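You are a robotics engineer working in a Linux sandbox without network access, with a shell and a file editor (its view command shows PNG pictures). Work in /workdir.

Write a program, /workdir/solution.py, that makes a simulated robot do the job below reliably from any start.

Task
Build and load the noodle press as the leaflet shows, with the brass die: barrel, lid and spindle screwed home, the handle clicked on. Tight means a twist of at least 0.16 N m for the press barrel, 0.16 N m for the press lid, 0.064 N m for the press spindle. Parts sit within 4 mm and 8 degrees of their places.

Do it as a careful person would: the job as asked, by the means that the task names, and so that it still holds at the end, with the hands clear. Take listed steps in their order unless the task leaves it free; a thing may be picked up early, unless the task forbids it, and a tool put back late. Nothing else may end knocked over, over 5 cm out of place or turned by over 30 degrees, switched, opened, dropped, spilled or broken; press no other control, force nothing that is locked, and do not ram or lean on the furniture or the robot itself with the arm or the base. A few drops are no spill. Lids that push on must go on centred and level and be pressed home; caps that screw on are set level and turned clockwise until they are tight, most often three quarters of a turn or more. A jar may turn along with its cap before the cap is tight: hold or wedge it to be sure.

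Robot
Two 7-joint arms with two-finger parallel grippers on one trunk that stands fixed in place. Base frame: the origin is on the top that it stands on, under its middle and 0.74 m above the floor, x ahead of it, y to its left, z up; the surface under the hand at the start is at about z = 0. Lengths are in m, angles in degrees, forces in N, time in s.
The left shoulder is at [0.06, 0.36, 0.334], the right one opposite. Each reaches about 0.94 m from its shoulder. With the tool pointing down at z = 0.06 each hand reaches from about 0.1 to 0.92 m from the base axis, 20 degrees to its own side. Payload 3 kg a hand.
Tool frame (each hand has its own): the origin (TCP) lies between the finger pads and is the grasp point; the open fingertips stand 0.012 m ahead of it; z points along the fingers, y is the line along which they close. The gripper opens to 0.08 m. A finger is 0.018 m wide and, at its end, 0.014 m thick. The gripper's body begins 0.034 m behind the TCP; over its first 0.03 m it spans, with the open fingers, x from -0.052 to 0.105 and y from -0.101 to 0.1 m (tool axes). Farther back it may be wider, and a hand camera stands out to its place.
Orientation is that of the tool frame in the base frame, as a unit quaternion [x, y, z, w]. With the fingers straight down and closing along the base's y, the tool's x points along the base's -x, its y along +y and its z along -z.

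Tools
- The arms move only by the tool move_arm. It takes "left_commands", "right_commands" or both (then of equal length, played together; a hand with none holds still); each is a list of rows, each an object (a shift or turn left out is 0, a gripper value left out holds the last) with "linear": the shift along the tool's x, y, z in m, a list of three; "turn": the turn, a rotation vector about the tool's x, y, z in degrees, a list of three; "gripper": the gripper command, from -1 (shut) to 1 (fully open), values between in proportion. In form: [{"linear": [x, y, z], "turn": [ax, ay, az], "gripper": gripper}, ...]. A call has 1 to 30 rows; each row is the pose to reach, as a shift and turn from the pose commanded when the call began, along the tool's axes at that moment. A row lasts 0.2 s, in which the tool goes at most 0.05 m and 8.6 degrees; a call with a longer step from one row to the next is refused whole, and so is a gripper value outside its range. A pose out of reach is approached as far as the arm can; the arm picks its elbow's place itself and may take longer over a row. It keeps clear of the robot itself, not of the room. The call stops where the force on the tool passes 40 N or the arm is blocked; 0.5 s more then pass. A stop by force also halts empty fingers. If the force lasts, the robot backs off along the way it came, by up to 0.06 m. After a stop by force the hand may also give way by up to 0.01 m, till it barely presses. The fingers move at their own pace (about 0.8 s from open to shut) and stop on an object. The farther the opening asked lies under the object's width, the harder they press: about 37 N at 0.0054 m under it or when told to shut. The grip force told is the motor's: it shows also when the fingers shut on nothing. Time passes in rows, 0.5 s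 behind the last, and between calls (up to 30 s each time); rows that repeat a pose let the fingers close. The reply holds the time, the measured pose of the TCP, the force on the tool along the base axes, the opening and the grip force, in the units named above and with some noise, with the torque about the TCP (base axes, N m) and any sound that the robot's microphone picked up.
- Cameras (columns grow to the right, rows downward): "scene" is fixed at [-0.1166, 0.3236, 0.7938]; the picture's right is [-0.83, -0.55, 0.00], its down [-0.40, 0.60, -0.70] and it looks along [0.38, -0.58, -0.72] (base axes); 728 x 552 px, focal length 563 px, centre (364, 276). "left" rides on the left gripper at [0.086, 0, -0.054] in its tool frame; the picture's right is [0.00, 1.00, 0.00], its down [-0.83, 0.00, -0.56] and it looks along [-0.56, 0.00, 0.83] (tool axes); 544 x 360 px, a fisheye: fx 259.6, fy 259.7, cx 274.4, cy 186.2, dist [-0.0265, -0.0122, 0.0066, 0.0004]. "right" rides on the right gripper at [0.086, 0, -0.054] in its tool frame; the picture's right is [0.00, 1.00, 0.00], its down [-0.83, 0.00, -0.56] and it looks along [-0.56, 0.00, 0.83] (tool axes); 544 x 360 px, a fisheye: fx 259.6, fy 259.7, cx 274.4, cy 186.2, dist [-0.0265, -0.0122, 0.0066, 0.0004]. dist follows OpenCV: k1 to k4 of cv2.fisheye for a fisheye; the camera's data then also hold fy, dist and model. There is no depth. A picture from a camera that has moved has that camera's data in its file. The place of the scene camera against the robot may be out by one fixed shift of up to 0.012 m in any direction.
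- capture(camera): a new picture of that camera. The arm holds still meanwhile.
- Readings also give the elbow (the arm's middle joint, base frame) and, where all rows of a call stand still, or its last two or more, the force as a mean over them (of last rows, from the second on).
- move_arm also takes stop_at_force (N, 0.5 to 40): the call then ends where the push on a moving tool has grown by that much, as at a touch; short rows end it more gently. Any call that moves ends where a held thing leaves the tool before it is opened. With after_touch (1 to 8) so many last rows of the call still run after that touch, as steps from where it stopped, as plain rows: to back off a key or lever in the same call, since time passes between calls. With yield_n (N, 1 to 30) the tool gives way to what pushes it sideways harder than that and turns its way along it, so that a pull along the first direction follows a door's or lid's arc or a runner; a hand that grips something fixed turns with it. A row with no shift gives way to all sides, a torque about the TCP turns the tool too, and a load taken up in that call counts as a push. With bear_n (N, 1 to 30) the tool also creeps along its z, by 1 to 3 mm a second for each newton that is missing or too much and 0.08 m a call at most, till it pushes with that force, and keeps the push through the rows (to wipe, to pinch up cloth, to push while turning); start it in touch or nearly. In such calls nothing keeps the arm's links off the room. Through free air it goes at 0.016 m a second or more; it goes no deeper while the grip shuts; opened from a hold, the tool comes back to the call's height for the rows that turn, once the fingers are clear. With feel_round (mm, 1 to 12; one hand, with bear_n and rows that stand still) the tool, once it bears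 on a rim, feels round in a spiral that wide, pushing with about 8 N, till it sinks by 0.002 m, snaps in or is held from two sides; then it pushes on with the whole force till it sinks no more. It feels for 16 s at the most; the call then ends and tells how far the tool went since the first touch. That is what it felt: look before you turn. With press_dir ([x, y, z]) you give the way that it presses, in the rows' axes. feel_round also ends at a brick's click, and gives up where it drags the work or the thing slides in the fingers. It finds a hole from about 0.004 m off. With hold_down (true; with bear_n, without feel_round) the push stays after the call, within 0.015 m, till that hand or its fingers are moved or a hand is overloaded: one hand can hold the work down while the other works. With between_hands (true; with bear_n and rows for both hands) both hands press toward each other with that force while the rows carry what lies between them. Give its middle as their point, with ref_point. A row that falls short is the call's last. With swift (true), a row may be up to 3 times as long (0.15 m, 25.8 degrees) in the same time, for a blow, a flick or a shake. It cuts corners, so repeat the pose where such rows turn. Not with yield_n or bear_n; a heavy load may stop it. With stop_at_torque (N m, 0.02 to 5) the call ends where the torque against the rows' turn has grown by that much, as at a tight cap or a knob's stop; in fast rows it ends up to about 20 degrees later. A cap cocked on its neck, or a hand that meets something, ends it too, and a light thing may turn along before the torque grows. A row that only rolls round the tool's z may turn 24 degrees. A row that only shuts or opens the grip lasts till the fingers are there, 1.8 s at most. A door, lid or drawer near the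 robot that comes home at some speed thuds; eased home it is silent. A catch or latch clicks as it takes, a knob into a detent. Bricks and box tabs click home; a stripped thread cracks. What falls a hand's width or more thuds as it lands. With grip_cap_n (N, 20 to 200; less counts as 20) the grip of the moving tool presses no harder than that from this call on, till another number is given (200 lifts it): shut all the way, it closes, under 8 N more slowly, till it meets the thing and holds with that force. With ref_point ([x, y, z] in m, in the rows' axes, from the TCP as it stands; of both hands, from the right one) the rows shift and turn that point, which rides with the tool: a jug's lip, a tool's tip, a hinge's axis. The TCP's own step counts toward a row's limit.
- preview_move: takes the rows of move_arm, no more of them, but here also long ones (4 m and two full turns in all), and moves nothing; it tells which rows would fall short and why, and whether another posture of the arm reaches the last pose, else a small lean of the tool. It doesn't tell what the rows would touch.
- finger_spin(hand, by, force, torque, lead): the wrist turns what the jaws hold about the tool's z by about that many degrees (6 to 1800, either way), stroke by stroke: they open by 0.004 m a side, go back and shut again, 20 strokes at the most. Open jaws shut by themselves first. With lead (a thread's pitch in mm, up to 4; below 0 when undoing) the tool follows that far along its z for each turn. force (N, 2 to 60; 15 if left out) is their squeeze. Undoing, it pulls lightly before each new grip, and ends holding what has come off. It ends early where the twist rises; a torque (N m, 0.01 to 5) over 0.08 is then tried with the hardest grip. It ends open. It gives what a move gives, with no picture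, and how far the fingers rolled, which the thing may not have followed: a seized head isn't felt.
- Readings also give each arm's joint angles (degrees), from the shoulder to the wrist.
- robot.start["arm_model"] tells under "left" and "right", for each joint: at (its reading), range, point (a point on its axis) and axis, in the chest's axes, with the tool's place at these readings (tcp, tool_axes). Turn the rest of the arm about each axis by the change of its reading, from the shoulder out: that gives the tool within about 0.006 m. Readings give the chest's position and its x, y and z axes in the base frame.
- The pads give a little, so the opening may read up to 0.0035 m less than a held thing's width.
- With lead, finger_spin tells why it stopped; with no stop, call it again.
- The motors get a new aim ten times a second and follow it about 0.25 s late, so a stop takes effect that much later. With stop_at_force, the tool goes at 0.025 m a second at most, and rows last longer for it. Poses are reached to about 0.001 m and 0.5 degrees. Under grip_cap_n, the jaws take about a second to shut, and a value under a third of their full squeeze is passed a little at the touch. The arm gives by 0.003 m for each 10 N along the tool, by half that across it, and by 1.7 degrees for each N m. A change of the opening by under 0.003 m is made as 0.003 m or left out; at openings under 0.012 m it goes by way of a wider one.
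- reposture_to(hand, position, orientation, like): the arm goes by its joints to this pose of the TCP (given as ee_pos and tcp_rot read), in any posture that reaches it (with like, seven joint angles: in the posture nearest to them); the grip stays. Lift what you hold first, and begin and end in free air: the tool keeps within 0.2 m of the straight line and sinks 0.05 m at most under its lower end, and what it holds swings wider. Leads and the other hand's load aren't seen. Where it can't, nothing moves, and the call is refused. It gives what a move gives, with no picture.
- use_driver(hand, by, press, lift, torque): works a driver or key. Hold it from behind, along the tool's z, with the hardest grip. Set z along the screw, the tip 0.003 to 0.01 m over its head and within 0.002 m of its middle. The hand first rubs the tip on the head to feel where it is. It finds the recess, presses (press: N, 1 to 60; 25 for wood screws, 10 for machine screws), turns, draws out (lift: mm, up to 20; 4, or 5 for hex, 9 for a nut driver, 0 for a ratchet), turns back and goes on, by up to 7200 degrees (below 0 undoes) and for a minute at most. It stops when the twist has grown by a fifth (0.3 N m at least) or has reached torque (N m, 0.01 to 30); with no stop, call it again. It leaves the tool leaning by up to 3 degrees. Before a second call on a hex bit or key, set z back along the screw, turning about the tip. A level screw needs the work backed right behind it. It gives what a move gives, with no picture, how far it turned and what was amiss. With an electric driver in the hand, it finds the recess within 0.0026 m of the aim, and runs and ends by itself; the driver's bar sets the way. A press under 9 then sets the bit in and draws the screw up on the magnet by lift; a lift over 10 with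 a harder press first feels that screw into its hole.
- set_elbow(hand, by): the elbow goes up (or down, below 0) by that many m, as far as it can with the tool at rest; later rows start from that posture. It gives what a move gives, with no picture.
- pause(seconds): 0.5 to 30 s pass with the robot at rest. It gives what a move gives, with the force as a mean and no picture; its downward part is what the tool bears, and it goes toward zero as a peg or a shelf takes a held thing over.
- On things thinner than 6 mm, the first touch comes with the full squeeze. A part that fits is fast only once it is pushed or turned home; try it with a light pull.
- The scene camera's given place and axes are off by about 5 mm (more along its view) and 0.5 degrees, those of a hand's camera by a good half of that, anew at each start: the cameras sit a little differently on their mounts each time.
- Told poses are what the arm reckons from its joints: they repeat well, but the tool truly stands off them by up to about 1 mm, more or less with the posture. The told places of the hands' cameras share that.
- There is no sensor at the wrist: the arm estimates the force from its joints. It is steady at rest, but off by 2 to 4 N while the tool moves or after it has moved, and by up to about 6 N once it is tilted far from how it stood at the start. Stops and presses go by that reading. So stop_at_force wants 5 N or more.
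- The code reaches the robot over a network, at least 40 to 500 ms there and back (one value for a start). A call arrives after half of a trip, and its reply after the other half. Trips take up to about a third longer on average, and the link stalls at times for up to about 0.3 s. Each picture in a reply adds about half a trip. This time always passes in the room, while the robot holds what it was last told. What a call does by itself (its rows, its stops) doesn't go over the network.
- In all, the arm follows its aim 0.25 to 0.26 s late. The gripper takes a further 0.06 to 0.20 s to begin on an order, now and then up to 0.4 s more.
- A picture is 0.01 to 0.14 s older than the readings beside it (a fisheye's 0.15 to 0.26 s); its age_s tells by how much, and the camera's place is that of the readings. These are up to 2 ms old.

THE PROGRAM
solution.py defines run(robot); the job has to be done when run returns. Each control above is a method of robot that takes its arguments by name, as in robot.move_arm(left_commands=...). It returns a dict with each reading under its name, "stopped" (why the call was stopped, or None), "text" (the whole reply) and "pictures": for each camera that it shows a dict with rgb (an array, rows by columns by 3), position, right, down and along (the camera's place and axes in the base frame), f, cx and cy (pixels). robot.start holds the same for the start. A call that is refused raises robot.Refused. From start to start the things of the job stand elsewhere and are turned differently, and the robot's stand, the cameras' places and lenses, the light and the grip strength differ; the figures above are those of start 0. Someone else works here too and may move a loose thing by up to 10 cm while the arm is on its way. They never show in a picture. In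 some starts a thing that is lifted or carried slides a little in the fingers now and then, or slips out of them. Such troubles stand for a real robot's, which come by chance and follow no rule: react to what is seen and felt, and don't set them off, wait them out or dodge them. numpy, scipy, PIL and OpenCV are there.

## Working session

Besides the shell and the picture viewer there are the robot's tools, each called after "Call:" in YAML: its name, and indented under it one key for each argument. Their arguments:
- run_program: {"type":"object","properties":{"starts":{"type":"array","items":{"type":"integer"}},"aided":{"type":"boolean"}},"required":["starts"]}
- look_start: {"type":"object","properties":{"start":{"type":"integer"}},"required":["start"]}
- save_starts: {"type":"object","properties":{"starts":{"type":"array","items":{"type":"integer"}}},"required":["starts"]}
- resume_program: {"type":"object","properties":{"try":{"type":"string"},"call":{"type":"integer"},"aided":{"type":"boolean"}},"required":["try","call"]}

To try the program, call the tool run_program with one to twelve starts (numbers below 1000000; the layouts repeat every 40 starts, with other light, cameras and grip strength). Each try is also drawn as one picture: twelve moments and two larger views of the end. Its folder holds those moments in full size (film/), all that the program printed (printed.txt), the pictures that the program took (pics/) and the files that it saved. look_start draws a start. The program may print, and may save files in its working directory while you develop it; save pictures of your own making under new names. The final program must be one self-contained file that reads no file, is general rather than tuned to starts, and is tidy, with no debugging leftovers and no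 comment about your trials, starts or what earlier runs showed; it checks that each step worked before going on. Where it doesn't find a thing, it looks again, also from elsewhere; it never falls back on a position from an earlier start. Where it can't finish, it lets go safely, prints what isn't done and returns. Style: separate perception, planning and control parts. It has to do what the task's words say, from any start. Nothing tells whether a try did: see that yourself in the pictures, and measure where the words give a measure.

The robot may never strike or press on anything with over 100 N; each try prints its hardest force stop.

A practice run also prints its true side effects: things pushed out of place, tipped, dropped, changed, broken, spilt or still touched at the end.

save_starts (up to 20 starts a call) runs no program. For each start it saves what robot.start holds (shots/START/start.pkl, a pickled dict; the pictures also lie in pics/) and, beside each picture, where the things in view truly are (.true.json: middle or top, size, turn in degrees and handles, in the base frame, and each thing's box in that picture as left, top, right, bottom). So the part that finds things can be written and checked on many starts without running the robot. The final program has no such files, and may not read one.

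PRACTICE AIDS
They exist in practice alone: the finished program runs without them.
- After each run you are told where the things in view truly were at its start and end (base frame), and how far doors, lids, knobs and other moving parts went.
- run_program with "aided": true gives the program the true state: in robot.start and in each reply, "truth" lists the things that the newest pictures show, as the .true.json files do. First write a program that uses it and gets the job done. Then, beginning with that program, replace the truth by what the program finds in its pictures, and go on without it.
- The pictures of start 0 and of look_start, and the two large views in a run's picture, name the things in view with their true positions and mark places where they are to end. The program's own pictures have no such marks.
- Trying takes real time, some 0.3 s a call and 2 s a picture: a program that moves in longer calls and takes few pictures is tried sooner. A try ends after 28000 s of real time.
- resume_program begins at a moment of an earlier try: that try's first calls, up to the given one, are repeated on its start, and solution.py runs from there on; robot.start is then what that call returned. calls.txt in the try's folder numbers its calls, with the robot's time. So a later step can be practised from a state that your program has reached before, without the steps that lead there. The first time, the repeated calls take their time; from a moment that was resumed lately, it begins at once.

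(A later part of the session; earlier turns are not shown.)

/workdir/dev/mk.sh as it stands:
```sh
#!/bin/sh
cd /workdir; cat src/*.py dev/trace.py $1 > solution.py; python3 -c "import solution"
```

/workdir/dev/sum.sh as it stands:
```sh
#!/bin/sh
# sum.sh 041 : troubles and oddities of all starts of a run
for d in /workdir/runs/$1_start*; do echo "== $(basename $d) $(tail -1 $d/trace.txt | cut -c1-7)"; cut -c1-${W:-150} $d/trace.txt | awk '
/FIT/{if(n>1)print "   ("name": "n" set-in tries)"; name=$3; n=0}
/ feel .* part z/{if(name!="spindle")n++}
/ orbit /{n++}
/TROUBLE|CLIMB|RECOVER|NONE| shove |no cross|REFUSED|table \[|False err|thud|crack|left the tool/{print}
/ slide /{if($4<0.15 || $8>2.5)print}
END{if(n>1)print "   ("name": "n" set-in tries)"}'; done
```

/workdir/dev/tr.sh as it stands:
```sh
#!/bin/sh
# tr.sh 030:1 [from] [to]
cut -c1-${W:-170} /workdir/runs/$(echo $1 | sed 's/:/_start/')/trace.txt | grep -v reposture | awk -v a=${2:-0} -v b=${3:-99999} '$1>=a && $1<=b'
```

```bash
cd /workdir && W=170 dev/tr.sh 064:48 | grep -v "elbow\|preview" | tail -90
```

```text
 905.7 RECOVER handle [0.212, -0.569, 0.166]
 919.4  see 1 handle 0.61 True err [1.0, 1.2, 0.0] tilt 90/90 yaw 32/32.0
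 919.4  plan handle right press lean 10->80 open 0.038 cost 3.9 cpu 1.4
 932.3  see 2 handle 0.50 True err [-0.5, 0.1, 0.0] tilt 90/90 yaw 32/32.0
 941.6  gripped 3 0.37/1.00 moved [-1.6, -0.0, -0.0] 0.0 deg err [-1.8, -0.8, -0.0] tilt 90/89 yaw 32/32.0 gap 0.0174 
 943.2    move_arm stopped in row 5 (right hand): the held thing left the tool; the commanded   
 946.6 TROUBLE the handle slipped out of the fingers
 946.6 RECOVER handle [0.211, -0.644, 0.06]
 969.5  see 5 handle 0.65 True err [1.6, 0.4, -0.0] tilt 180/180 yaw 42/42.0
 969.5  plan handle right table [0.262, -0.51, 0.065] tilt 65 lean 42->73 open 0.038 cost 4.4 cpu 3.0
 983.9  see 6 handle 0.69 True err [0.4, -0.4, 0.0] tilt 180/180 yaw 42/42.0
 992.8  gripped 7 0.60/1.00 moved [-0.0, 0.0, -0.0] 0.0 deg err [-0.9, 0.9, 0.0] tilt 180/180 yaw 42/42.0 gap 0.0170 
1004.3  slide 8 0.21 [-0.7, 0.0, 2.2] 2.9 deg err [2.4, -15.4, -8.6] tilt 62/50 yaw 103/100.0 (before err [2.9, -17.4, -9.1] tilt 65/50 yaw 103/100.0)
1009.3   feel False to 0.0940 at [264.4, -518.0, 94.2] part z 0.0643 [-2.0, 1.8, -2.3]
1024.4  see 10 handle 0.67 True err [1.3, 1.3, -0.5] tilt 0/0 yaw 101/101.0
1024.4  plan handle right press lean 30->30 open 0.044 cost 2.8 cpu 0.1
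1034.6  see 11 handle 0.64 True err [1.0, -0.2, -0.5] tilt 0/0 yaw 101/101.0
1043.6  gripped 12 0.55/1.00 moved [-0.3, 0.0, -0.2] 0.0 deg err [0.1, -0.5, -0.5] tilt 0/0 yaw 101/101.0 gap 0.0251 
1053.9  slide 13 0.57 [-0.0, 0.0, 0.1] 0.1 deg err [0.0, 1.0, -0.3] tilt 0/0 yaw -90/-90.0 (before err [0.0, 1.0, -0.2] tilt 0/0 yaw -90/-90.0)
1063.5 DROP handle tilt 97 [340.0, -360.0, 138.4]
1068.3 TROUBLE the handle slipped out of the fingers
1068.3 RECOVER handle [0.34, -0.36, 0.138]
1087.7  see 15 block 0.86 True err [0.8, -0.0, 0.0] tilt 0/0
1087.7  see 15 handle 0.60 True err [-0.5, -0.5, 0.0] tilt 90/90 yaw 124/124.0
1087.7  plan handle right press lean 22->81 open 0.038 cost 4.1 cpu 0.9
1096.5  see 16 handle 0.57 True err [-0.1, -1.4, -0.0] tilt 90/90 yaw 124/124.0
1110.6  gripped 17 0.42/1.00 moved [-0.3, -0.0, -0.1] 0.0 deg err [0.7, -2.0, 0.1] tilt 90/89 yaw 124/124.0 gap 0.0174 
1121.3  slide 18 0.29 [2.3, 0.0, -4.5] 9.3 deg err [4.8, -1.0, 1.7] tilt 2/1 yaw -81/-92.0 (before err [-0.1, -0.7, 0.8] tilt 0/1 yaw -90/-92.0)
1132.6 DROP handle tilt 142 [340.0, -360.0, 152.3]
1137.3 TROUBLE the handle slipped out of the fingers
1137.3 RECOVER handle [0.339, -0.36, 0.152]
1158.5  see 20 block 0.81 True err [1.3, -0.8, 0.0] tilt 0/0
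1158.5  see 20 handle 0.59 True err [1.5, -0.4, -0.5] tilt 0/0 yaw 170/-9.0
1158.5  plan handle right table [0.34, -0.36, 0.0] tilt 0 lean 31->31 open 0.030 cost 6.5 cpu 2.4
1169.9  see 21 handle 0.56 True err [0.5, -0.8, -0.5] tilt 0/0 yaw 171/-9.0
1182.3  gripped 22 0.38/1.00 moved [-0.7, -0.0, -0.4] 0.0 deg err [1.6, 0.6, -0.4] tilt 10/0 yaw 171/-8.0 gap 0.0170 
1189.2  slide 23 0.52 [-0.1, 0.0, 0.2] 0.0 deg err [0.8, 1.3, -0.3] tilt 0/10 yaw 170/-8.0 (before err [0.9, 1.3, -0.1] tilt 0/10 yaw 170/-8.0)
1194.6   feel True to 0.0214 at [369.6, -364.5, 22.9] part z 0.0011 [-1.8, 0.1, -0.3]
1205.5  see 25 handle 0.68 True err [0.7, -0.3, -0.5] tilt 0/0 yaw 171/-9.0
1205.5  plan handle right press lean 15->15 open 0.044 cost 3.8 cpu 0.2
1214.2  see 26 handle 0.56 True err [0.9, -0.7, -0.5] tilt 0/0 yaw 171/-9.0
1223.9  gripped 27 0.40/1.00 moved [-0.4, 0.0, -0.1] 0.0 deg err [1.2, 0.0, -0.5] tilt 0/0 yaw 171/-9.0 gap 0.0251 
1232.1  slide 28 0.54 [0.1, 0.0, 0.3] 0.7 deg err [0.6, 1.5, -0.3] tilt 1/0 yaw -90/90.0 (before err [0.6, 1.5, 0.0] tilt 0/0 yaw -90/90.0)
1242.1 DROP handle tilt 89 [280.0, -440.0, 149.3]
1246.9 TROUBLE the handle slipped out of the fingers
1246.9 RECOVER handle [0.28, -0.44, 0.149]
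1267.8  see 30 handle 0.57 True err [0.8, -0.7, 0.0] tilt 180/180 yaw 153/154.0
1267.8  plan handle right table [0.261, -0.49, 0.065] tilt 65 lean 42->73 open 0.038 cost 4.7 cpu 2.8
1279.6  see 31 handle 0.63 True err [1.0, -1.1, -0.0] tilt 180/180 yaw 153/154.0
1291.8  gripped 32 0.48/1.00 moved [-0.2, 0.0, -0.2] 0.0 deg err [1.5, -0.7, -0.0] tilt 180/180 yaw 153/154.0 gap 0.0177 
1302.6  slide 33 0.23 [-4.1, -0.0, 3.9] 0.9 deg err [-0.2, -4.7, -3.0] tilt 64/48 yaw 94/93.0 (before err [0.1, -9.5, -5.9] tilt 65/48 yaw 94/93.0)
1307.9   feel False to 0.0917 at [262.0, -501.7, 91.1] part z 0.0607 [-2.1, 1.8, -3.0]
1322.9  see 35 handle 0.63 True err [0.4, -0.1, -0.5] tilt 0/0 yaw 92/92.0
1322.9  plan handle right press lean 35->35 open 0.033 cost 6.5 cpu 0.1
1328.1  see 36 handle 0.50 True err [0.3, 1.2, -0.5] tilt 0/0 yaw 92/92.0
1337.0  gripped 37 0.41/1.00 moved [0.7, 0.0, -0.5] 0.0 deg err [0.7, 0.3, -0.5] tilt 0/0 yaw 92/92.0 gap 0.0251 
1344.8  slide 38 0.44 [0.4, 0.0, 0.2] 0.4 deg err [-0.1, -0.2, -1.5] tilt 1/0 yaw 105/105.0 (before err [-0.1, -0.1, -1.1] tilt 0/0 yaw 105/105.0)
1357.7 DROP handle tilt 99 [340.0, -360.0, 168.0]
1362.4 TROUBLE the handle slipped out of the fingers
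1362.4 RECOVER handle [0.341, -0.36, 0.167]
1383.6  see 40 block 0.83 True err [1.1, -0.5, 0.0] tilt 0/0
1383.6  see 40 handle 0.00 False err [-332.4, 349.5, -62.5] tilt 0/90 yaw 1/51.0
1394.4  on_press 42 0.11/0.02 moved [0.9, 4.9, -8.3] 17.9 deg err [-20.9, 196.6, 198.8] tilt 0/90 yaw 108/51.0 gap 0.0794 
1394.4  on_press 42 0.11/0.02 moved [-6.0, -1.1, -3.7] 0.6 deg err [-13.1, 191.9, 208.2] tilt 0/90 yaw 91/51.0 gap 0.0794 
1438.0  see 50 handle 0.00 False err [-332.2, 350.2, -62.5] tilt 0/90 yaw -7/51.0
1484.4  see 58 handle 0.00 False err [-332.2, 350.2, -62.5] tilt 0/90 yaw -7/51.0
1533.8  see 66 handle 0.00 False err [-332.2, 350.2, -62.5] tilt 0/90 yaw -7/51.0
1533.8 TROUBLE the handle is not to be seen
1547.8 END
```

```bash
cd /workdir && cat src/b2_find.py
```

```text
def bodies(cones):
    return [cone.surface(rings=2, around=20) for cone in cones]


def grown(mask, pixels):
    return cv2.dilate(mask, np.ones((2 * int(pixels) + 1,) * 2, np.uint8)) > 0


def share_of(batches, presumed, weight=50):
    """The mean of some batches of values, drawn toward a presumed one if they are few."""
    values = np.concatenate(batches)
    return (values.sum() + presumed * weight) / (len(values) + weight)


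def likeness_of(name, pose, views, others):
    """How much of a thing's silhouette has its colour; and how far that colour ends at the
    silhouette and gives way to the bare table."""
    kind, inside, beside, beyond, wood = KINDS[name], [], [], [], []
    mirrors = name == "barrel" and abs(pose[2, 2]) > 0.9   # on end, it shows the table, darkened
    for view in views:
        shape = view.cover(bodies(cones_of(name, pose)))
        core = view.cover(bodies(cone.placed(pose) for cone in kind.plain or kind.solids))
        width = 1 + 0.004 * view.focal[0] / distance(view.camera, pose)
        edge, near, far = (grown(shape, 2 + step * width) for step in range(3))
        seen = view.free > 0
        bare = seen & (view.cover(bodies(others), spare=2) == 0)
        within = seen & ~grown(1 - core, 1)
        dark = np.clip(-4 * view.shine[within] - 0.4, 0, 1)
        inside.append(np.maximum(likeness(view.tint[within], kind.colour), mirrors * dark))
        close, distant = (view.tint[bare & band] for band in (near & ~edge, far & ~near))
        beside.append(likeness(close, kind.colour))
        beyond.append(likeness(distant, kind.colour))
        wood.append(likeness(distant, "wood"))
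    spill = max(share_of(beside, 0.2) - share_of(beyond, 0.2), 0)
    return share_of(inside, 0.0, 10), share_of(wood, 0.8) * (1 - spill)


def facing(views, point, count=4):
    """The nearest few of the views that have this point in sight."""
    return sorted((view for view in views if sample(view.free, view.project(point[None]))[0]),
                  key=lambda view: np.linalg.norm(view.camera[:3, 3] - point))[:count]


def hub_likeness(pose, view):
    """How well the handle's hub suits this pose: by its outline, and by its flat ends, which
    shine evenly but for the dark socket in the lower one."""
    pose, _ = refine("handle", pose, [view], [0.008 * X, 0.008 * Y])
    pose, merit = refine("hub", pose, [view], [0.001 * X, 0.001 * Y])
    for height, outward in ((0, -1), (23, 1)):
        sight = unit(view.camera[:3, 3] - apply(pose, height / 1000 * UP))
        if outward * sight @ pose[:3, 2] > 0.6:
            face, middle = (sample(view.light, view.project(circle.placed(pose).surface()))
                            for circle in (ring(8.3, height), ring(2.5, height)))
            merit *= np.interp(face.std(), (0.13, 0.25), (1, 0.4))
            merit *= 1 if (np.median(face) - middle.mean() > 0.25) == (height == 0) else 0.7
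    return merit


class Chart:
    """Views laid out on level planes over the table, so that they can be searched like maps."""

    CELL = 0.003

    def __init__(self, views, middle=(0.39, 0.0), half=(0.35, 0.75)):
        self.views = views
        self.corner = np.subtract(middle[:2], half)
        cells = np.indices(np.rint(2 * np.array(half) / self.CELL).astype(int) + 1)
        self.places = self.corner + self.CELL * np.moveaxis(cells, 0, -1)

    def layers(self, colour, height, hidden):
        """For each view: where it sees the colour at this height, where it sees at all, and
        how steeply it looks down."""
        points = np.dstack([self.places, np.full(self.places.shape[:2], height)])
        for view in self.views:
            pixels = view.project(points)
            seen = sample(view.free * (1 - view.cover(bodies(hidden), spare=2)), pixels)
            yield (likeness(sample(view.tint, pixels), colour), seen,
                   unit(view.camera[:3, 3] - points)[..., 2])

    def mosaic(self, colour, height, hidden):
        """Where the colour shows at this height, going by the steepest views, and where any
        view sees at all."""
        total = weight = 0
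        for like, seen, steep in self.layers(colour, height, hidden):
            total, weight = total + like * seen * steep ** 8, weight + seen * steep ** 8
        known = np.minimum(weight / 0.02, 1).astype(np.float32)
        return (total / (weight + 1e-6) * known).astype(np.float32), known

    @cached_property
    def openness(self):
        """How much of the table around each place is bare wood."""
        wood, known = (ndimage.uniform_filter(each, 41) for each in self.mosaic("wood", 0.0, ()))
        return (wood + 0.02) / (known + 0.04)

    def sections(self, name, pose, heights):
        """The signed distance from a thing's solids, on small level grids around the origin."""
        ticks = np.arange(-38, 39) * self.CELL
        points = np.stack(np.meshgrid(ticks, ticks, heights, indexing="ij"), -1)
        return np.min([cone.clearance(points) for cone in cones_of(name, pose)], axis=0)

    def candidates(self, name, rest, hidden, count=4):
        """The likeliest poses of a thing that rests on the table at the angle `rest`."""
        kind, pose = KINDS[name], resting(name, rest)
        heights = np.arange(0.001, 0.1, 0.003)
        sections = self.sections(name, pose, heights)
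        areas = np.sum(sections < 0, axis=(0, 1))
        like, known = self.mosaic(kind.colour, heights[areas > 0.93 * areas.max()][-1], hidden)

        def share(mask):
            hits, seen = (cv2.filter2D(each, -1, mask / mask.sum(), borderType=cv2.BORDER_CONSTANT)
                          for each in (like, known))
            return hits / (seen + 0.1)

        yaws = np.arange(0, (kind.period or 1) if rest % 180 == 0 else 180, 10)
        plans = [ndimage.rotate(sections.min(axis=2), yaw, reshape=False, order=1, cval=1.0)
                 for yaw in yaws]
        scores = np.array([share(plan < 0) - share(np.abs(plan - 0.009) < 0.005) for plan in plans])
        scores *= np.minimum(0.4 + 1.5 * self.openness, 1)
        best, score = np.argmax(scores, axis=0), np.max(scores, axis=0)
        peaks = np.argwhere((score == ndimage.maximum_filter(score, 13))
                            & (score > max(0.15, 0.5 * score.max())))
        peaks = sorted(map(tuple, peaks), key=lambda cell: -score[cell])[:count]
        return [resting(name, rest, yaws[best[cell]] + flip, self.places[cell])
                for cell in peaks for flip in ((0,) if rest % 180 == 0 else (0, 180))]


class Clutter:
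    """Whatever else stands on the table, as the distance from it.

    Its footprint is where no view sees wood, apart from the known things and their shadows.  It
    is taken to be no taller than it is wide, and to slope away as a propped-up leaflet does.
    """

    CELL = 0.006
    TALLEST = 0.28

    def __init__(self, chart, known):
        self.chart, self.known = chart, known
        wood = sightings = 0
        for like, seen, _ in chart.layers("wood", 0.0, [cone.padded(0.01) for cone in known]):
            wood = np.maximum(wood, ndimage.uniform_filter(like * seen, 3))
            sightings = sightings + seen
        footprint = ndimage.binary_opening((wood < 0.5) & (sightings > 0.9), np.ones((3, 3)))
        footprint = ndimage.binary_closing(footprint, np.ones((3, 3)))[::2, ::2]
        labels, _ = ndimage.label(footprint)
        widths = np.sqrt(np.bincount(labels.ravel()))[labels] * self.CELL
        depths = np.zeros(footprint.shape)
        for row in range(1, len(depths)):
            depths[row] = (depths[row - 1] + self.CELL) * footprint[row]
        slope = 1.8 * ndimage.maximum_filter1d(depths, 9, axis=1)
        self.heights = np.minimum(np.minimum(slope, widths), self.TALLEST) * footprint
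        levels = np.arange(0, self.TALLEST + 0.08, self.CELL)
        self.field = ndimage.distance_transform_edt(levels >= self.heights[..., None]) * self.CELL
        self.corner = np.append(chart.corner, 0.0)
        self.wood = ndimage.uniform_filter(wood, 9)[::2, ::2]
        self.widths = widths * footprint

    def without(self, cones):
        """The clutter that is left when something in it has been recognised."""
        return Clutter(self.chart, self.known + cones)

    def under(self, points, layer):
        return ndimage.map_coordinates(layer, ((points - self.corner) / self.CELL)[:, :2].T, order=0)

    def bare(self, points):
        """Which of these points lie over wood that was in plain sight."""
        return self.under(points, self.wood) > 0.7

    def bulky(self, points):
        """Which of these points lie in something far bigger than any part."""
        return self.under(points, self.widths) > 0.13

    def clearance(self, points):
        cells = np.moveaxis((points - self.corner) / self.CELL, -1, 0)
        return ndimage.map_coordinates(self.field, cells, order=1, mode="nearest") - self.CELL / 2


@dataclass
class Sighting:
    """A pose, and the shares of: the outline that lies on edges, the silhouette that has the right
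    colour, and the surroundings that show only the table."""
    pose: np.ndarray
    support: float = 0.0
    fill: float = 1.0
    free: float = 1.0
    odds: float = 1.0

    @property
    def score(self):
        return self.odds * self.support * self.fill * self.free ** 2


CARRIERS = {"dough": ("saucer", 0.004), "spindle": ("block", 0.006)}


def wood_tone(views):
    """The chroma that most of the table has in these views."""
    points = box_points(np.linspace(0.15, 0.5, 30), np.linspace(-0.6, 0.5, 80), (0,))
    pixels = [view.project(points) for view in views]
    return np.median(np.vstack([sample(view.chroma, each)[sample(view.free, each) > 0.99]
                                for view, each in zip(views, pixels)]), axis=0)


class Finder:
    """Finds the things of the job in views, given what the scene already holds."""

    def __init__(self, scene):
        self.scene = scene

    def others(self, name, near=None):
        """The solids of the other things, or only of those that stand near a place."""
        cones = self.scene.cones(other for other in self.scene.things if other != name)
        return [cone for cone in cones
                if near is None or np.linalg.norm((cone.start - near)[:2]) < 0.15]

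    def settle(self, name, pose, views, reach=0.008):
        """Fit a thing that rests near `pose`, sliding and turning it where it lies."""
        middle = middle_of(name, pose)
        views = facing(views, middle)
        if not views:
            return Sighting(pose)
        swing = 9 if abs(pose[2, 2]) < 0.9 or KINDS[name].period else 0
        swing = 30 if name == "spindle" and pose[2, 2] > 0.9 else swing
        turns, pivot = [swing * UP] * (swing > 0), middle
        if propped(name, pose):
            turns.append(8 * pose[:3, 0])
            pivot = min(apply(pose, surface_of(name)), key=lambda point: point[2])
        pose, support = refine(name, pose, views, [reach * X, reach * Y], turns, pivot,
                               self.others(name, middle))
        return Sighting(pose, support, *likeness_of(name, pose, views, self.others(name)))

    def find(self, name, chart, expected=None):
        """The best sighting of a thing anywhere on the chart, however it lies."""
        kind = KINDS[name]
        hidden = self.scene.cones(other for other in self.scene.things
                                  if other != name and kind.colour in KINDS[other].colours)
        guesses = [(pose, 1.0 if rest == kind.rests[0] else 0.85)
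                   for rest in kind.rests for pose in chart.candidates(name, rest, hidden)]
        carrier, height = CARRIERS.get(name, (None, 0))
        if carrier in self.scene.things:
            seat = frame(self.scene.things[carrier][:3, 3] + height * UP)
            guesses = [(shifted(pose, height * UP * (distance(pose, seat) < 0.05)), 0.8 * odds)
                       for pose, odds in guesses] + [(seat, 1.1)]
        if expected is not None:
            guesses.append((expected, 1.1))
        sightings = [self.weigh(name, self.settle(name, pose, chart.views), odds)
                     for pose, odds in guesses]
        if name == "barrel":
            sightings += self.comb(name, sightings, chart.views)
        if name == "spindle":
            sightings += self.prop_up(name, sightings, chart.views)
        best = max(sightings, key=lambda sighting: sighting.score, default=Sighting(np.eye(4)))
        if name == "handle" and best.score > kind.least:
            return self.roll(best, chart.views)
        rivals = [best, replace(self.settle(name, best.pose, chart.views, 0.004), odds=best.odds)]
        if 180 in kind.rests and abs(best.pose[2, 2]) > 0.9:
            flipped = on_table(name, best.pose[:3, :3] @ turn(X, 180), middle_of(name, best.pose))
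            rivals.append(replace(self.settle(name, flipped, chart.views), odds=0.85 * best.odds))
        return max(rivals, key=lambda sighting: sighting.score)

    def comb(self, name, sightings, views):
        """Colour can mislead on a shiny part: around doubtful sightings, try it at every heading."""
        places = []
        for sighting in sorted(sightings, key=lambda sighting: -sighting.score):
            place = middle_of(name, sighting.pose)
            if not 0.05 < sighting.score < 0.3:
                break
            if all(np.linalg.norm((place - other)[:2]) > 0.015 for other in places):
                places.append(place)
        poses = [resting(name, KINDS[name].rests[0], yaw, place)
                 for place in places[:3] for yaw in range(0, 360, 18)]
        return [self.weigh(name, self.settle(name, pose, views, 0.015), 1.0) for pose in poses]

    def prop_up(self, name, sightings, views):
        """Where a long part seems to lie against something, try it with either end up on that."""
        poses = [resting(name, rest, heading(sighting.pose[:3, 0]), middle_of(name, sighting.pose))
                 for sighting in sightings if abs(sighting.pose[2, 2]) < 0.1 for rest in (60, 74, 106)]
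        fits = [self.weigh(name, self.settle(name, pose, views, 0.015), 0.8) for pose in poses
                if clearance_from(self.others(name), apply(pose, surface_of(name))) < 0.008]
        return [fit for fit in fits if fit.score > 2 * KINDS[name].least]

    def roll(self, sighting, views):
        """The handle's grips look the same however it is rolled about them; go by its hub."""
        axes, place = sighting.pose[:3, :3], middle_of("handle", sighting.pose)
        poses = [on_table("handle", axes @ turn(X, angle), place) for angle in range(0, 360, 90)]
        pose = max(poses, key=lambda pose: (1 + 0.1 * pose[2, 2]) * sum(
            hub_likeness(pose, view) for view in facing(views, place, 2)))
        return replace(self.settle("handle", pose, views, 0.004), odds=sighting.odds)

    def weigh(self, name, sighting, odds):
        """Lower the odds of a sighting at the table's outskirts, where something else stands, and
        where it may be a lookalike because the table is not known to have been bare there."""
        pose, clutter = sighting.pose, self.scene.clutter
        foot = foot_of(name, pose)
        spine = apply(pose, np.linspace(0.1 * UP, 0.9 * UP, 7) * KINDS[name].height)
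        carrier = CARRIERS.get(name, (None,))[0] if name == "dough" or pose[2, 2] > 0.9 else None
        others = self.scene.cones(other for other in self.scene.things if other not in (name, carrier))
        if foot[0, 0] > 0.64 or abs(foot[0, 1]) > 0.67:
            odds *= 0.4
        if (clearance_from(self.scene.fixed + others, spine) < -0.003
                or clutter and clutter.bulky(foot)):
            odds *= 0.15
        bare = clutter and clutter.clearance(foot) > 0
        if not bare and odds * sighting.score < KINDS[name].lookalike:
            odds *= 0.15
        return replace(sighting, odds=odds)

    def gripped(self, name, pose, view):
        """Fit a part that the fingers have just closed on; it still rests where it did."""
        across = unit(np.cross(view.tool[:3, 1], UP))
        return Sighting(*refine(name, pose, [view], [0.005 * across],
                                others=self.others(name, pose[:3, 3])))

    def slide(self, name, in_hand, before, now):
        """A part's pose in the tool's frame in a later view; it may have slid and swung between
        the pads since the view `before`, which shows it at `in_hand`."""
        def moved(values):
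            return frame((0.01 * values[0], 0, 0.01 * values[1]), turn(Y, 14 * values[2])) @ in_hand

        later, back = copy(before), before.tool @ np.linalg.inv(now.tool)
        later.tone, later.tint = now.tone, now.tint
        others = self.others(name, before.tool[:3, 3]) + [
            cone.placed(back) for cone in self.others(name, now.tool[:3, 3])]
        mirrors = KINDS[name].colour == "steel"
        earlier, edges = (Edges(view, name, before.tool @ in_hand, reach, others, not mirrors)
                          for view, reach in ((before, 2.5), (later, 40)))
        edges.offsets -= earlier.offsets[:, :1]
        edges.weights *= np.sqrt(earlier.weights[:, :1])
        near, far = (align([edges], lambda values: edges.shifts(before.tool @ moved(values)),
                           np.zeros(3), reluctance) for reluctance in (None, 0.15))
        values, support = far if far[1] > 1.25 * near[1] else near
        return Sighting(moved(values), support)

    def hanging(self, name, pose, view):
        """Fit the angle at which a long part hangs from the fingers."""
        _, closing, _, tcp = view.tool[:3].T
        return Sighting(*refine(name, pose, [view], [], [4 * closing, 2 * np.cross(closing, UP)], tcp))

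    def on_press(self, name, pose, views):
        """Fit a part that sits on the press: how high and how it is turned, and from several
        views also how far off centre and tilted."""
        below = self.scene.cones(other for other in self.scene.press if other != name)
        several = len(views) > 1
        shifts = [0.008 * UP] + [0.006 * X, 0.006 * Y] * several
        turns = [30 * UP] if KINDS[name].period else [8 * X, 8 * Y] * several
        pose, support = refine(name, pose, views, shifts, turns, others=below)
        return Sighting(pose, support, likeness_of(name, pose, views, below)[0])

    def leaning(self, name, view):
        """Fit the tilt of a tall part whose foot sits on the press."""
        below = self.scene.cones(other for other in self.scene.press if other != name)
        return Sighting(*refine(name, self.scene.things[name], [view], [0.004 * UP], [8 * X, 8 * Y],
                                others=below))

    def loaded(self, view):
        """Whether the barrel's mouth shows pale dough, not the dark glow of the die."""
        mouth = ring(15, 1000 * KINDS["barrel"].height).placed(self.scene.things["barrel"])
        tint = view.tint[view.cover(bodies([mouth])) > 0]
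        return np.maximum(likeness(tint, "cream"), likeness(tint, "steel")).mean() > 0.4
```

```bash
cd /workdir && dev/mk.sh && ls runs | sed 's/_start/:/' | awk -F: '$1>=41{a[$1]=a[$1]" "$2} END{for(k in a)print k, a[k]}' | sort | head -30; grep -l " shove " runs/0[45]*/trace.txt | tr '\n' ' '
```

```text
041  10 11 12 2 4 5 6 8
042  11
043  11
044  11 12 14 15
045  11 12 13 14 15 16
046  1 10 16 17 18 3 5
047  41 45 53 58
048  0 2 4 43 53 57
049  4 53
050  13 19 44 45 47 48 49 6 7 8 84 9
051  7
052  7
053  7
054  0 1 2 44 58 7
055  13
056  13 48 7
057  48
058  48
059  48
060  48
061  48
062  48
063  48
064  48
runs/045_start13/trace.txt runs/045_start15/trace.txt runs/047_start41/trace.txt runs/047_start53/trace.txt runs/048_start4/trace.txt runs/049_start53/trace.txt runs/050_start13/trace.txt runs/050_start19/trace.txt runs/050_start47/trace.txt runs/050_start48/trace.txt runs/050_start49/trace.txt runs/050_start7/trace.txt runs/056_start13/trace.txt runs/056_start7/trace.txt runs/059_start48/trace.txt 
```

Call:
run_program:
  starts: [53,43,6,93,83,86,80,81,82,84,85,87]
  aided: true

```text
start 53: the program ran to its end; ended at 971 s after 433 calls; force stops 0; side effects: none; picture: runs/065_start53/film.png
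truly, at the start (base frame, m): brass vermicelli die middle [0.286, 0.091, 0.007], turned 99.0 degrees; rice dough roll middle [0.394, 0.238, 0.034], turned 93.0 degrees; press piston middle [0.442, 0.075, 0.012], turned 166.0 degrees; press barrel middle [0.411, -0.113, 0.027], turned 33.0 degrees; press lid middle [0.224, -0.275, 0.019], turned -35.0 degrees; press spindle middle [0.442, -0.246, 0.056], turned -66.0 degrees; press handle middle [0.249, -0.407, 0.012], turned 57.0 degrees; leaflet middle [0.656, -0.12, 0.133], turned -95.0 degrees; spindle block middle [0.442, -0.246, 0.015], turned 114.0 degrees; dough saucer middle [0.394, 0.238, 0.007], turned 93.0 degrees; steel ribbon die middle [0.26, 0.18, 0.007], turned -90.0 degrees
truly, at the end (base frame, m): press barrel middle [0.31, -0.06, 0.108], turned -165.0 degrees; press lid middle [0.31, -0.06, 0.162], turned -22.0 degrees; press spindle middle [0.31, -0.06, 0.217], turned -31.0 degrees; press handle middle [0.31, -0.06, 0.264], turned -90.0 degrees
Trying again, as the die slipped out of the fingers.
Trying again, as the handle slipped out of the fingers.
The press is built and loaded.

start 43: the program ran to its end; ended at 894 s after 359 calls; force stops 0; side effects: none; picture: runs/065_start43/film.png
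truly, at the start (base frame, m): brass vermicelli die middle [0.555, 0.203, 0.007], turned 120.0 degrees; rice dough roll middle [0.354, 0.221, 0.034], turned 100.0 degrees; press piston middle [0.391, -0.322, 0.012], turned 59.0 degrees; press barrel middle [0.196, -0.201, 0.027], turned 166.0 degrees; press lid middle [0.344, 0.032, 0.019], turned -91.0 degrees; press spindle middle [0.357, -0.193, 0.056], turned -87.0 degrees; press handle middle [0.228, -0.313, 0.012], turned -16.0 degrees; leaflet middle [0.593, -0.128, 0.133], turned -86.0 degrees; spindle block middle [0.357, -0.193, 0.015], turned 93.0 degrees; dough saucer middle [0.354, 0.221, 0.007], turned 100.0 degrees
truly, at the end (base frame, m): press barrel middle [0.31, -0.06, 0.108], turned 60.0 degrees; press lid middle [0.31, -0.06, 0.162], turned -76.0 degrees; press spindle middle [0.31, -0.06, 0.217], turned 15.0 degrees; press handle middle [0.31, -0.06, 0.264], turned 91.0 degrees
The press is built and loaded.

start 6: the program ran to its end; ended at 973 s after 396 calls; force stops 1, the hardest at 40 N; side effects: none; picture: runs/065_start6/film.png
truly, at the start (base frame, m): brass vermicelli die middle [0.4, -0.202, 0.007], turned 161.0 degrees; rice dough roll middle [0.364, 0.228, 0.034], turned 86.0 degrees; press piston middle [0.486, -0.2, 0.012], turned -8.0 degrees; press barrel middle [0.458, -0.044, 0.028], turned 22.0 degrees; press lid middle [0.321, -0.398, 0.019], turned -134.0 degrees; press spindle middle [0.404, -0.287, 0.056], turned -97.0 degrees; press handle middle [0.131, -0.142, 0.012], turned -165.0 degrees; leaflet middle [0.63, -0.138, 0.133], turned -90.0 degrees; spindle block middle [0.404, -0.287, 0.015], turned 83.0 degrees
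truly, at the end (base frame, m): press barrel middle [0.31, -0.11, 0.108], turned -16.0 degrees; press lid middle [0.31, -0.11, 0.162], turned -45.0 degrees; press spindle middle [0.31, -0.11, 0.217], turned -107.0 degrees; press handle middle [0.31, -0.11, 0.264], turned 91.0 degrees
Trying again, as the barrel does not get tight.
Trying again, as the piston slipped out of the fingers.
Trying again, as the handle did not click on.
The press is built and loaded.

start 93: the program ran to its end; ended at 1282 s after 512 calls; force stops 0; side effects: none; picture: runs/065_start93/film.png
truly, at the start (base frame, m): brass vermicelli die middle [0.286, 0.091, 0.007], turned 99.0 degrees; rice dough roll middle [0.394, 0.238, 0.034], turned 93.0 degrees; press piston middle [0.442, 0.075, 0.012], turned 166.0 degrees; press barrel middle [0.411, -0.113, 0.027], turned 33.0 degrees; press lid middle [0.224, -0.275, 0.019], turned -35.0 degrees; press spindle middle [0.442, -0.246, 0.056], turned -66.0 degrees; press handle middle [0.249, -0.407, 0.012], turned 57.0 degrees; leaflet middle [0.656, -0.12, 0.133], turned -95.0 degrees; spindle block middle [0.442, -0.246, 0.015], turned 114.0 degrees
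truly, at the end (base frame, m): press barrel middle [0.31, -0.06, 0.108], turned -165.0 degrees; press lid middle [0.31, -0.06, 0.162], turned -21.0 degrees; press spindle middle [0.31, -0.06, 0.217], turned 13.0 degrees; press handle middle [0.31, -0.06, 0.264], turned 90.0 degrees
Trying again, as the dough slipped out of the fingers.
Trying again, as the dough slipped out of the fingers.
Trying again, as the dough slipped out of the fingers.
Trying again, as the dough keeps turning up elsewhere.
The press is built and loaded.

start 83: the program ran to its end; ended at 886 s after 363 calls; force stops 0; side effects: none; picture: runs/065_start83/film.png
truly, at the start (base frame, m): brass vermicelli die middle [0.555, 0.203, 0.007], turned 120.0 degrees; rice dough roll middle [0.354, 0.221, 0.034], turned 100.0 degrees; press piston middle [0.391, -0.322, 0.012], turned 59.0 degrees; press barrel middle [0.196, -0.201, 0.027], turned 166.0 degrees; press lid middle [0.344, 0.032, 0.019], turned -91.0 degrees; press spindle middle [0.357, -0.193, 0.056], turned -87.0 degrees; press handle middle [0.228, -0.313, 0.012], turned -16.0 degrees; leaflet middle [0.593, -0.128, 0.133], turned -86.0 degrees; spindle block middle [0.357, -0.193, 0.015], turned 93.0 degrees; dough saucer middle [0.354, 0.221, 0.007], turned 100.0 degrees
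truly, at the end (base frame, m): press barrel middle [0.31, -0.06, 0.108], turned -91.0 degrees; press lid middle [0.31, -0.06, 0.162], turned -64.0 degrees; press spindle middle [0.31, -0.06, 0.217], turned -151.0 degrees; press handle middle [0.31, -0.06, 0.264], turned 91.0 degrees
Trying again, as the spindle has slid down between the fingers.
The press is built and loaded.

start 86: the program ran to its end; ended at 793 s after 343 calls; force stops 0; side effects: none; picture: runs/065_start86/film.png
truly, at the start (base frame, m): brass vermicelli die middle [0.4, -0.202, 0.007], turned 161.0 degrees; rice dough roll middle [0.364, 0.228, 0.034], turned 86.0 degrees; press piston middle [0.486, -0.2, 0.012], turned -8.0 degrees; press barrel middle [0.458, -0.044, 0.028], turned 22.0 degrees; press lid middle [0.321, -0.398, 0.019], turned -134.0 degrees; press spindle middle [0.404, -0.287, 0.056], turned -97.0 degrees; press handle middle [0.131, -0.142, 0.012], turned -165.0 degrees; leaflet middle [0.63, -0.138, 0.133], turned -90.0 degrees; spindle block middle [0.404, -0.287, 0.015], turned 83.0 degrees
truly, at the end (base frame, m): press barrel middle [0.31, -0.11, 0.108], turned -16.0 degrees; press lid middle [0.31, -0.11, 0.162], turned -48.0 degrees; press spindle middle [0.31, -0.11, 0.217], turned -1.0 degrees; press handle middle [0.31, -0.11, 0.264], turned 91.0 degrees
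The press is built and loaded.

start 80: the program ran to its end; ended at 908 s after 367 calls; force stops 0; side effects: none; picture: runs/065_start80/film.png
truly, at the start (base frame, m): brass vermicelli die middle [0.134, 0.054, 0.007], turned -128.0 degrees; rice dough roll middle [0.38, 0.066, 0.034], turned 111.0 degrees; press piston middle [0.14, -0.108, 0.012], turned 167.0 degrees; press barrel middle [0.367, -0.062, 0.027], turned 86.0 degrees; press lid middle [0.225, -0.331, 0.019], turned 156.0 degrees; press spindle middle [0.353, -0.299, 0.056], turned -58.0 degrees; press handle middle [0.439, -0.402, 0.012], turned 172.0 degrees; leaflet middle [0.583, -0.124, 0.133], turned -91.0 degrees; dough saucer middle [0.38, 0.066, 0.007], turned 111.0 degrees; spindle block middle [0.353, -0.299, 0.015], turned 122.0 degrees
truly, at the end (base frame, m): press barrel middle [0.31, -0.16, 0.108], turned 30.0 degrees; press lid middle [0.31, -0.16, 0.162], turned -93.0 degrees; press spindle middle [0.31, -0.16, 0.217], turned 120.0 degrees; press handle middle [0.31, -0.16, 0.264], turned -91.0 degrees
Trying again, as the spindle slipped out of the fingers.
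The press is built and loaded.

start 81: the program ran to its end; ended at 770 s after 328 calls; force stops 0; side effects: none; picture: runs/065_start81/film.png
truly, at the start (base frame, m): brass vermicelli die middle [0.235, -0.04, 0.007], turned 38.0 degrees; rice dough roll middle [0.373, 0.429, 0.034], turned 103.0 degrees; press piston middle [0.448, -0.112, 0.012], turned -172.0 degrees; press barrel middle [0.345, 0.285, 0.027], turned -50.0 degrees; press lid middle [0.471, 0.045, 0.019], turned 99.0 degrees; press spindle middle [0.347, 0.014, 0.056], turned -95.0 degrees; press handle middle [0.265, -0.148, 0.012], turned 149.0 degrees; leaflet middle [0.641, 0.078, 0.133], turned -92.0 degrees; spindle block middle [0.347, 0.014, 0.015], turned 85.0 degrees; dough saucer middle [0.373, 0.429, 0.007], turned 103.0 degrees; steel ribbon die middle [0.26, 0.38, 0.007], turned -90.0 degrees
truly, at the end (base frame, m): press barrel middle [0.31, 0.14, 0.108], turned 15.0 degrees; press lid middle [0.31, 0.14, 0.162], turned -156.0 degrees; press spindle middle [0.31, 0.14, 0.217], turned -16.0 degrees; press handle middle [0.31, 0.14, 0.264], turned 90.0 degrees
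The press is built and loaded.

start 82: the program ran to its end; ended at 860 s after 331 calls; force stops 0; side effects: none; picture: runs/065_start82/film.png
truly, at the start (base frame, m): brass vermicelli die middle [0.143, 0.004, 0.007], turned 14.0 degrees; rice dough roll middle [0.385, 0.087, 0.034], turned 114.0 degrees; press piston middle [0.414, -0.145, 0.012], turned 98.0 degrees; press barrel middle [0.406, -0.041, 0.027], turned -6.0 degrees; press lid middle [0.229, -0.487, 0.019], turned -57.0 degrees; press spindle middle [0.273, -0.292, 0.056], turned -99.0 degrees; press handle middle [0.43, -0.586, 0.012], turned 145.0 degrees; leaflet middle [0.593, -0.138, 0.133], turned -96.0 degrees; dough saucer middle [0.385, 0.087, 0.007], turned 114.0 degrees; spindle block middle [0.273, -0.292, 0.015], turned 81.0 degrees
truly, at the end (base frame, m): press barrel middle [0.26, -0.16, 0.108], turned 30.0 degrees; press lid middle [0.26, -0.16, 0.162], turned 33.0 degrees; press spindle middle [0.26, -0.16, 0.217], turned -1.0 degrees; press handle middle [0.26, -0.16, 0.264], turned -91.0 degrees
The press is built and loaded.

start 84: the program ran to its end; ended at 835 s after 346 calls; force stops 0; side effects: none; picture: runs/065_start84/film.png
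truly, at the start (base frame, m): brass vermicelli die middle [0.483, 0.097, 0.007], turned 103.0 degrees; rice dough roll middle [0.374, 0.306, 0.034], turned 68.0 degrees; press piston middle [0.301, -0.27, 0.012], turned -105.0 degrees; press barrel middle [0.432, -0.093, 0.027], turned 10.0 degrees; press lid middle [0.186, -0.018, 0.019], turned 55.0 degrees; press spindle middle [0.282, -0.142, 0.056], turned -105.0 degrees; press handle middle [0.385, -0.406, 0.012], turned -62.0 degrees; leaflet middle [0.646, -0.098, 0.133], turned -92.0 degrees; dough saucer middle [0.374, 0.306, 0.007], turned 68.0 degrees; steel ribbon die middle [0.26, 0.23, 0.007], turned -90.0 degrees
truly, at the end (base frame, m): press barrel middle [0.31, -0.01, 0.108], turned -45.0 degrees; press lid middle [0.31, -0.01, 0.162], turned 23.0 degrees; press spindle middle [0.31, -0.01, 0.217], turned 13.0 degrees; press handle middle [0.31, -0.01, 0.264], turned 89.0 degrees
The press is built and loaded.

start 85: the program ran to its end; ended at 1077 s after 453 calls; force stops 0; side effects: none; picture: runs/065_start85/film.png
truly, at the start (base frame, m): brass vermicelli die middle [0.248, -0.26, 0.007], turned 35.0 degrees; rice dough roll middle [0.355, 0.221, 0.034], turned 95.0 degrees; press piston middle [0.479, -0.155, 0.012], turned 136.0 degrees; press barrel middle [0.476, 0.122, 0.027], turned -55.0 degrees; press lid middle [0.471, 0.005, 0.019], turned 79.0 degrees; press spindle middle [0.374, -0.265, 0.056], turned -126.0 degrees; press handle middle [0.465, -0.402, 0.012], turned 146.0 degrees; leaflet middle [0.648, -0.16, 0.133], turned -91.0 degrees; dough saucer middle [0.355, 0.221, 0.007], turned 95.0 degrees; spindle block middle [0.374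, -0.265, 0.015], turned 54.0 degrees; steel ribbon die middle [0.26, 0.13, 0.007], turned -90.0 degrees
truly, at the end (base frame, m): press barrel middle [0.31, -0.11, 0.108], turned 30.0 degrees; press lid middle [0.31, -0.11, 0.162], turned 18.0 degrees; press spindle middle [0.31, -0.11, 0.217], turned -60.0 degrees; press handle middle [0.31, -0.11, 0.264], turned -90.0 degrees
Trying again, as the handle slipped out of the fingers.
Trying again, as the handle slipped out of the fingers.
The press is built and loaded.

start 87: the program ran to its end; ended at 773 s after 324 calls; force stops 0; side effects: none; picture: runs/065_start87/film.png
truly, at the start (base frame, m): brass vermicelli die middle [0.386, 0.185, 0.007], turned 150.0 degrees; rice dough roll middle [0.432, 0.32, 0.034], turned 101.0 degrees; press piston middle [0.46, -0.081, 0.012], turned 78.0 degrees; press barrel middle [0.421, 0.085, 0.027], turned -123.0 degrees; press spindle middle [0.364, -0.039, 0.056], turned -94.0 degrees; press handle middle [0.246, -0.138, 0.012], turned -47.0 degrees; leaflet middle [0.653, 0.163, 0.133], turned -88.0 degrees; dough saucer middle [0.432, 0.32, 0.007], turned 101.0 degrees; spindle block middle [0.364, -0.039, 0.015], turned 86.0 degrees
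truly, at the end (base frame, m): press barrel middle [0.31, 0.14, 0.108], turned 153.0 degrees; press lid middle [0.31, 0.14, 0.162], turned 156.0 degrees; press spindle middle [0.31, 0.14, 0.217], turned -15.0 degrees; press handle middle [0.31, 0.14, 0.264], turned -91.0 degrees
The press is built and loaded.
```

```bash
cd /workdir && dev/sum.sh 065 2>&1 | cut -c1-160
```

```text
== 065_start43  894.0 
 201.3  plan barrel left table [0.552, 0.196, 0.03] tilt 93 lean 15->15 open 0.069 cost 3.3 cpu 1.2
   (barrel: 2 set-in tries)
 651.2  see 44 block 0.08 False err [1.2, 0.1, 0.0] tilt 0/0
 655.9  see 45 block 0.08 False err [1.2, 0.2, 0.0] tilt 0/0
   (spindle: 2 set-in tries)
== 065_start53  971.4 
 186.6    move_arm stopped in row 5 (right hand): the held thing left the tool; the commanded   
 189.9 TROUBLE the die slipped out of the fingers
 189.9 RECOVER die [0.216, 0.141, 0.058]
   (spindle: 2 set-in tries)
 793.1  plan handle right table [0.28, -0.44, 0.0] tilt 0 lean 41->41 open 0.030 cost 6.8 cpu 2.3
 877.1    move_arm stopped in row 5 (right hand): the held thing left the tool; the commanded   
 880.4 TROUBLE the handle slipped out of the fingers
 880.4 RECOVER handle [0.278, -0.442, 0.059]
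   (handle: 2 set-in tries)
== 065_start6  972.8 
 358.9 TROUBLE the barrel does not get tight
 358.9 RECOVER barrel [0.309, -0.11, 0.187]
 500.6    move_arm stopped in row 5 (left hand): the held thing left the tool; the commanded p  
 504.3 TROUBLE the piston slipped out of the fingers
 504.3 RECOVER piston [0.488, -0.199, 0.063]
 916.2 TROUBLE the handle did not click on
 916.2 RECOVER handle [0.31, -0.109, 0.319]
== 065_start80  907.6 
 634.8    move_arm stopped in row 5 (left hand): the held thing left the tool; the commanded p  
 638.5 TROUBLE the spindle slipped out of the fingers
 638.5 RECOVER spindle [0.352, -0.299, 0.125]
 856.9  slide 51 0.30 [-2.3, 0.0, 0.7] 4.0 deg err [-0.2, 1.1, 3.7] tilt 4/0 yaw -90/-90.0 (before err [-0.2, -0.4, 4.4] tilt 0/0 yaw -90/-90.0)
== 065_start81  769.5 
 378.5  slide 32 0.28 [-3.5, -0.0, -0.5] 3.8 deg err [0.6, -0.8, -0.7] tilt 4/4 (before err [0.3, 0.7, -0.2] tilt 0/4)
== 065_start82  860.3 
== 065_start83  886.2 
 161.8  slide 20 0.51 [0.6, 0.0, 0.9] 3.2 deg err [-0.4, -1.9, 0.8] tilt 3/0 (before err [-0.4, -2.1, 1.7] tilt 0/0)
 194.1  plan barrel left table [0.552, 0.216, 0.03] tilt 93 lean 15->15 open 0.069 cost 3.6 cpu 1.2
 610.7 TROUBLE the spindle has slid down between the fingers
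 610.7 RECOVER spindle [0.357, -0.194, 0.126]
== 065_start84  834.5 
 348.1    move_arm stopped in row 1 (right hand): the held thing left the tool; the commanded   
 354.6  slide 29 0.14 [3.9, 0.0, 1.9] 5.1 deg err [0.6, -1.9, 1.3] tilt 5/0 (before err [0.3, -0.8, 3.4] tilt 0/0)
== 065_start85 1077.0 
 781.3    move_arm stopped in row 10 (right hand): the held thing left the tool; the commanded thud 
 785.1 TROUBLE the handle slipped out of the fingers
 785.1 RECOVER handle [0.465, -0.4, 0.299]
 805.9  see 46 handle 0.00 False err [-380.0, 653.0, -1.5] tilt 0/90 yaw 0/164.0
 867.5  plan handle right table [0.469, -0.497, 0.013] tilt 90 lean 14->14 open 0.027 cost 9.2 cpu 1.3
 963.0    move_arm stopped in row 12 (right hand): the held thing left the tool; the commanded thud 
 966.8 TROUBLE the handle slipped out of the fingers
 966.8 RECOVER handle [0.476, -0.508, 0.325]
   (handle: 2 set-in tries)
== 065_start86  792.7 
 354.6    move_arm stopped in row 1 (right hand): the held thing left the tool; the commanded   
   (spindle: 2 set-in tries)
== 065_start87  772.8 
 201.8  plan barrel NONE
 201.8  shove barrel right top [420.3, 85.6, 70.8] [54.7, 83.7, 0.0] lean 0 swing 0 cpu 10.0
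== 065_start93 1281.6 
 440.4    move_arm stopped in row 1 (right hand): the held thing left the tool; the commanded   
 442.1    move_arm stopped in row 2 (right hand): the held thing left the tool; the commanded   
 446.2 TROUBLE the dough slipped out of the fingers
 446.2 RECOVER dough [0.394, 0.239, 0.07]
 453.5 TROUBLE the dough slipped out of the fingers
 453.5 RECOVER dough [0.394, 0.24, 0.09]
 508.6    move_arm stopped in row 1 (right hand): the held thing left the tool; the commanded   
 516.1  slide 33 0.32 [-3.7, 0.0, 4.4] 4.7 deg err [-0.1, 0.7, 0.7] tilt 5/6 (before err [-0.1, -0.5, 5.2] tilt 0/6)
 535.9 TROUBLE the dough slipped out of the fingers
 535.9 RECOVER dough [0.311, -0.058, 0.173]
 559.9  plan dough NONE
 559.9  shove dough right top [360.5, -34.0, 75.0] [86.6, 50.0, 0.0] lean 35 swing 0 cpu 14.5
 582.9  see 36 saucer 0.00 False err [-1.8, -1.8, -0.5] tilt 0/0
 582.9  see 36 dough 0.05 False err [-35.1, -60.7, -81.0] tilt 0/0
 594.4  see 38 dough 0.01 False err [33.8, -11.3, -81.0] tilt 0/0
 628.9  see 41 saucer 0.00 False err [-0.8, -0.5, -0.5] tilt 0/0
 640.0  see 43 dough 0.00 False err [82.5, 300.1, -77.0] tilt 0/0
 661.2  see 46 saucer 0.00 False err [1.6, 2.5, -0.5] tilt 0/0
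 673.0  see 48 dough 0.02 False err [48.6, 38.8, -81.0] tilt 0/0
 694.7  see 51 saucer 0.00 False err [1.4, 2.2, -0.5] tilt 0/0
 707.6  see 53 dough 0.06 False err [58.0, 13.8, -81.0] tilt 0/0
 727.0  see 56 saucer 0.00 False err [1.7, 2.3, -0.5] tilt 0/0
 739.5  see 58 dough 0.03 False err [-10.7, 55.9, -91.0] tilt 90/0
 762.1  see 61 saucer 0.00 False err [1.3, 3.0, -0.5] tilt 0/0
 774.9  see 63 dough 0.03 False err [55.6, -16.8, -81.0] tilt 0/0
 788.5 TROUBLE the dough keeps turning up elsewhere
 788.5 RECOVER dough [0.287, -0.054, 0.296]
1128.1  plan handle right table [0.28, -0.44, 0.001] tilt 0 lean 41->41 open 0.030 cost 6.8 cpu 2.3
   (handle: 2 set-in tries)
```

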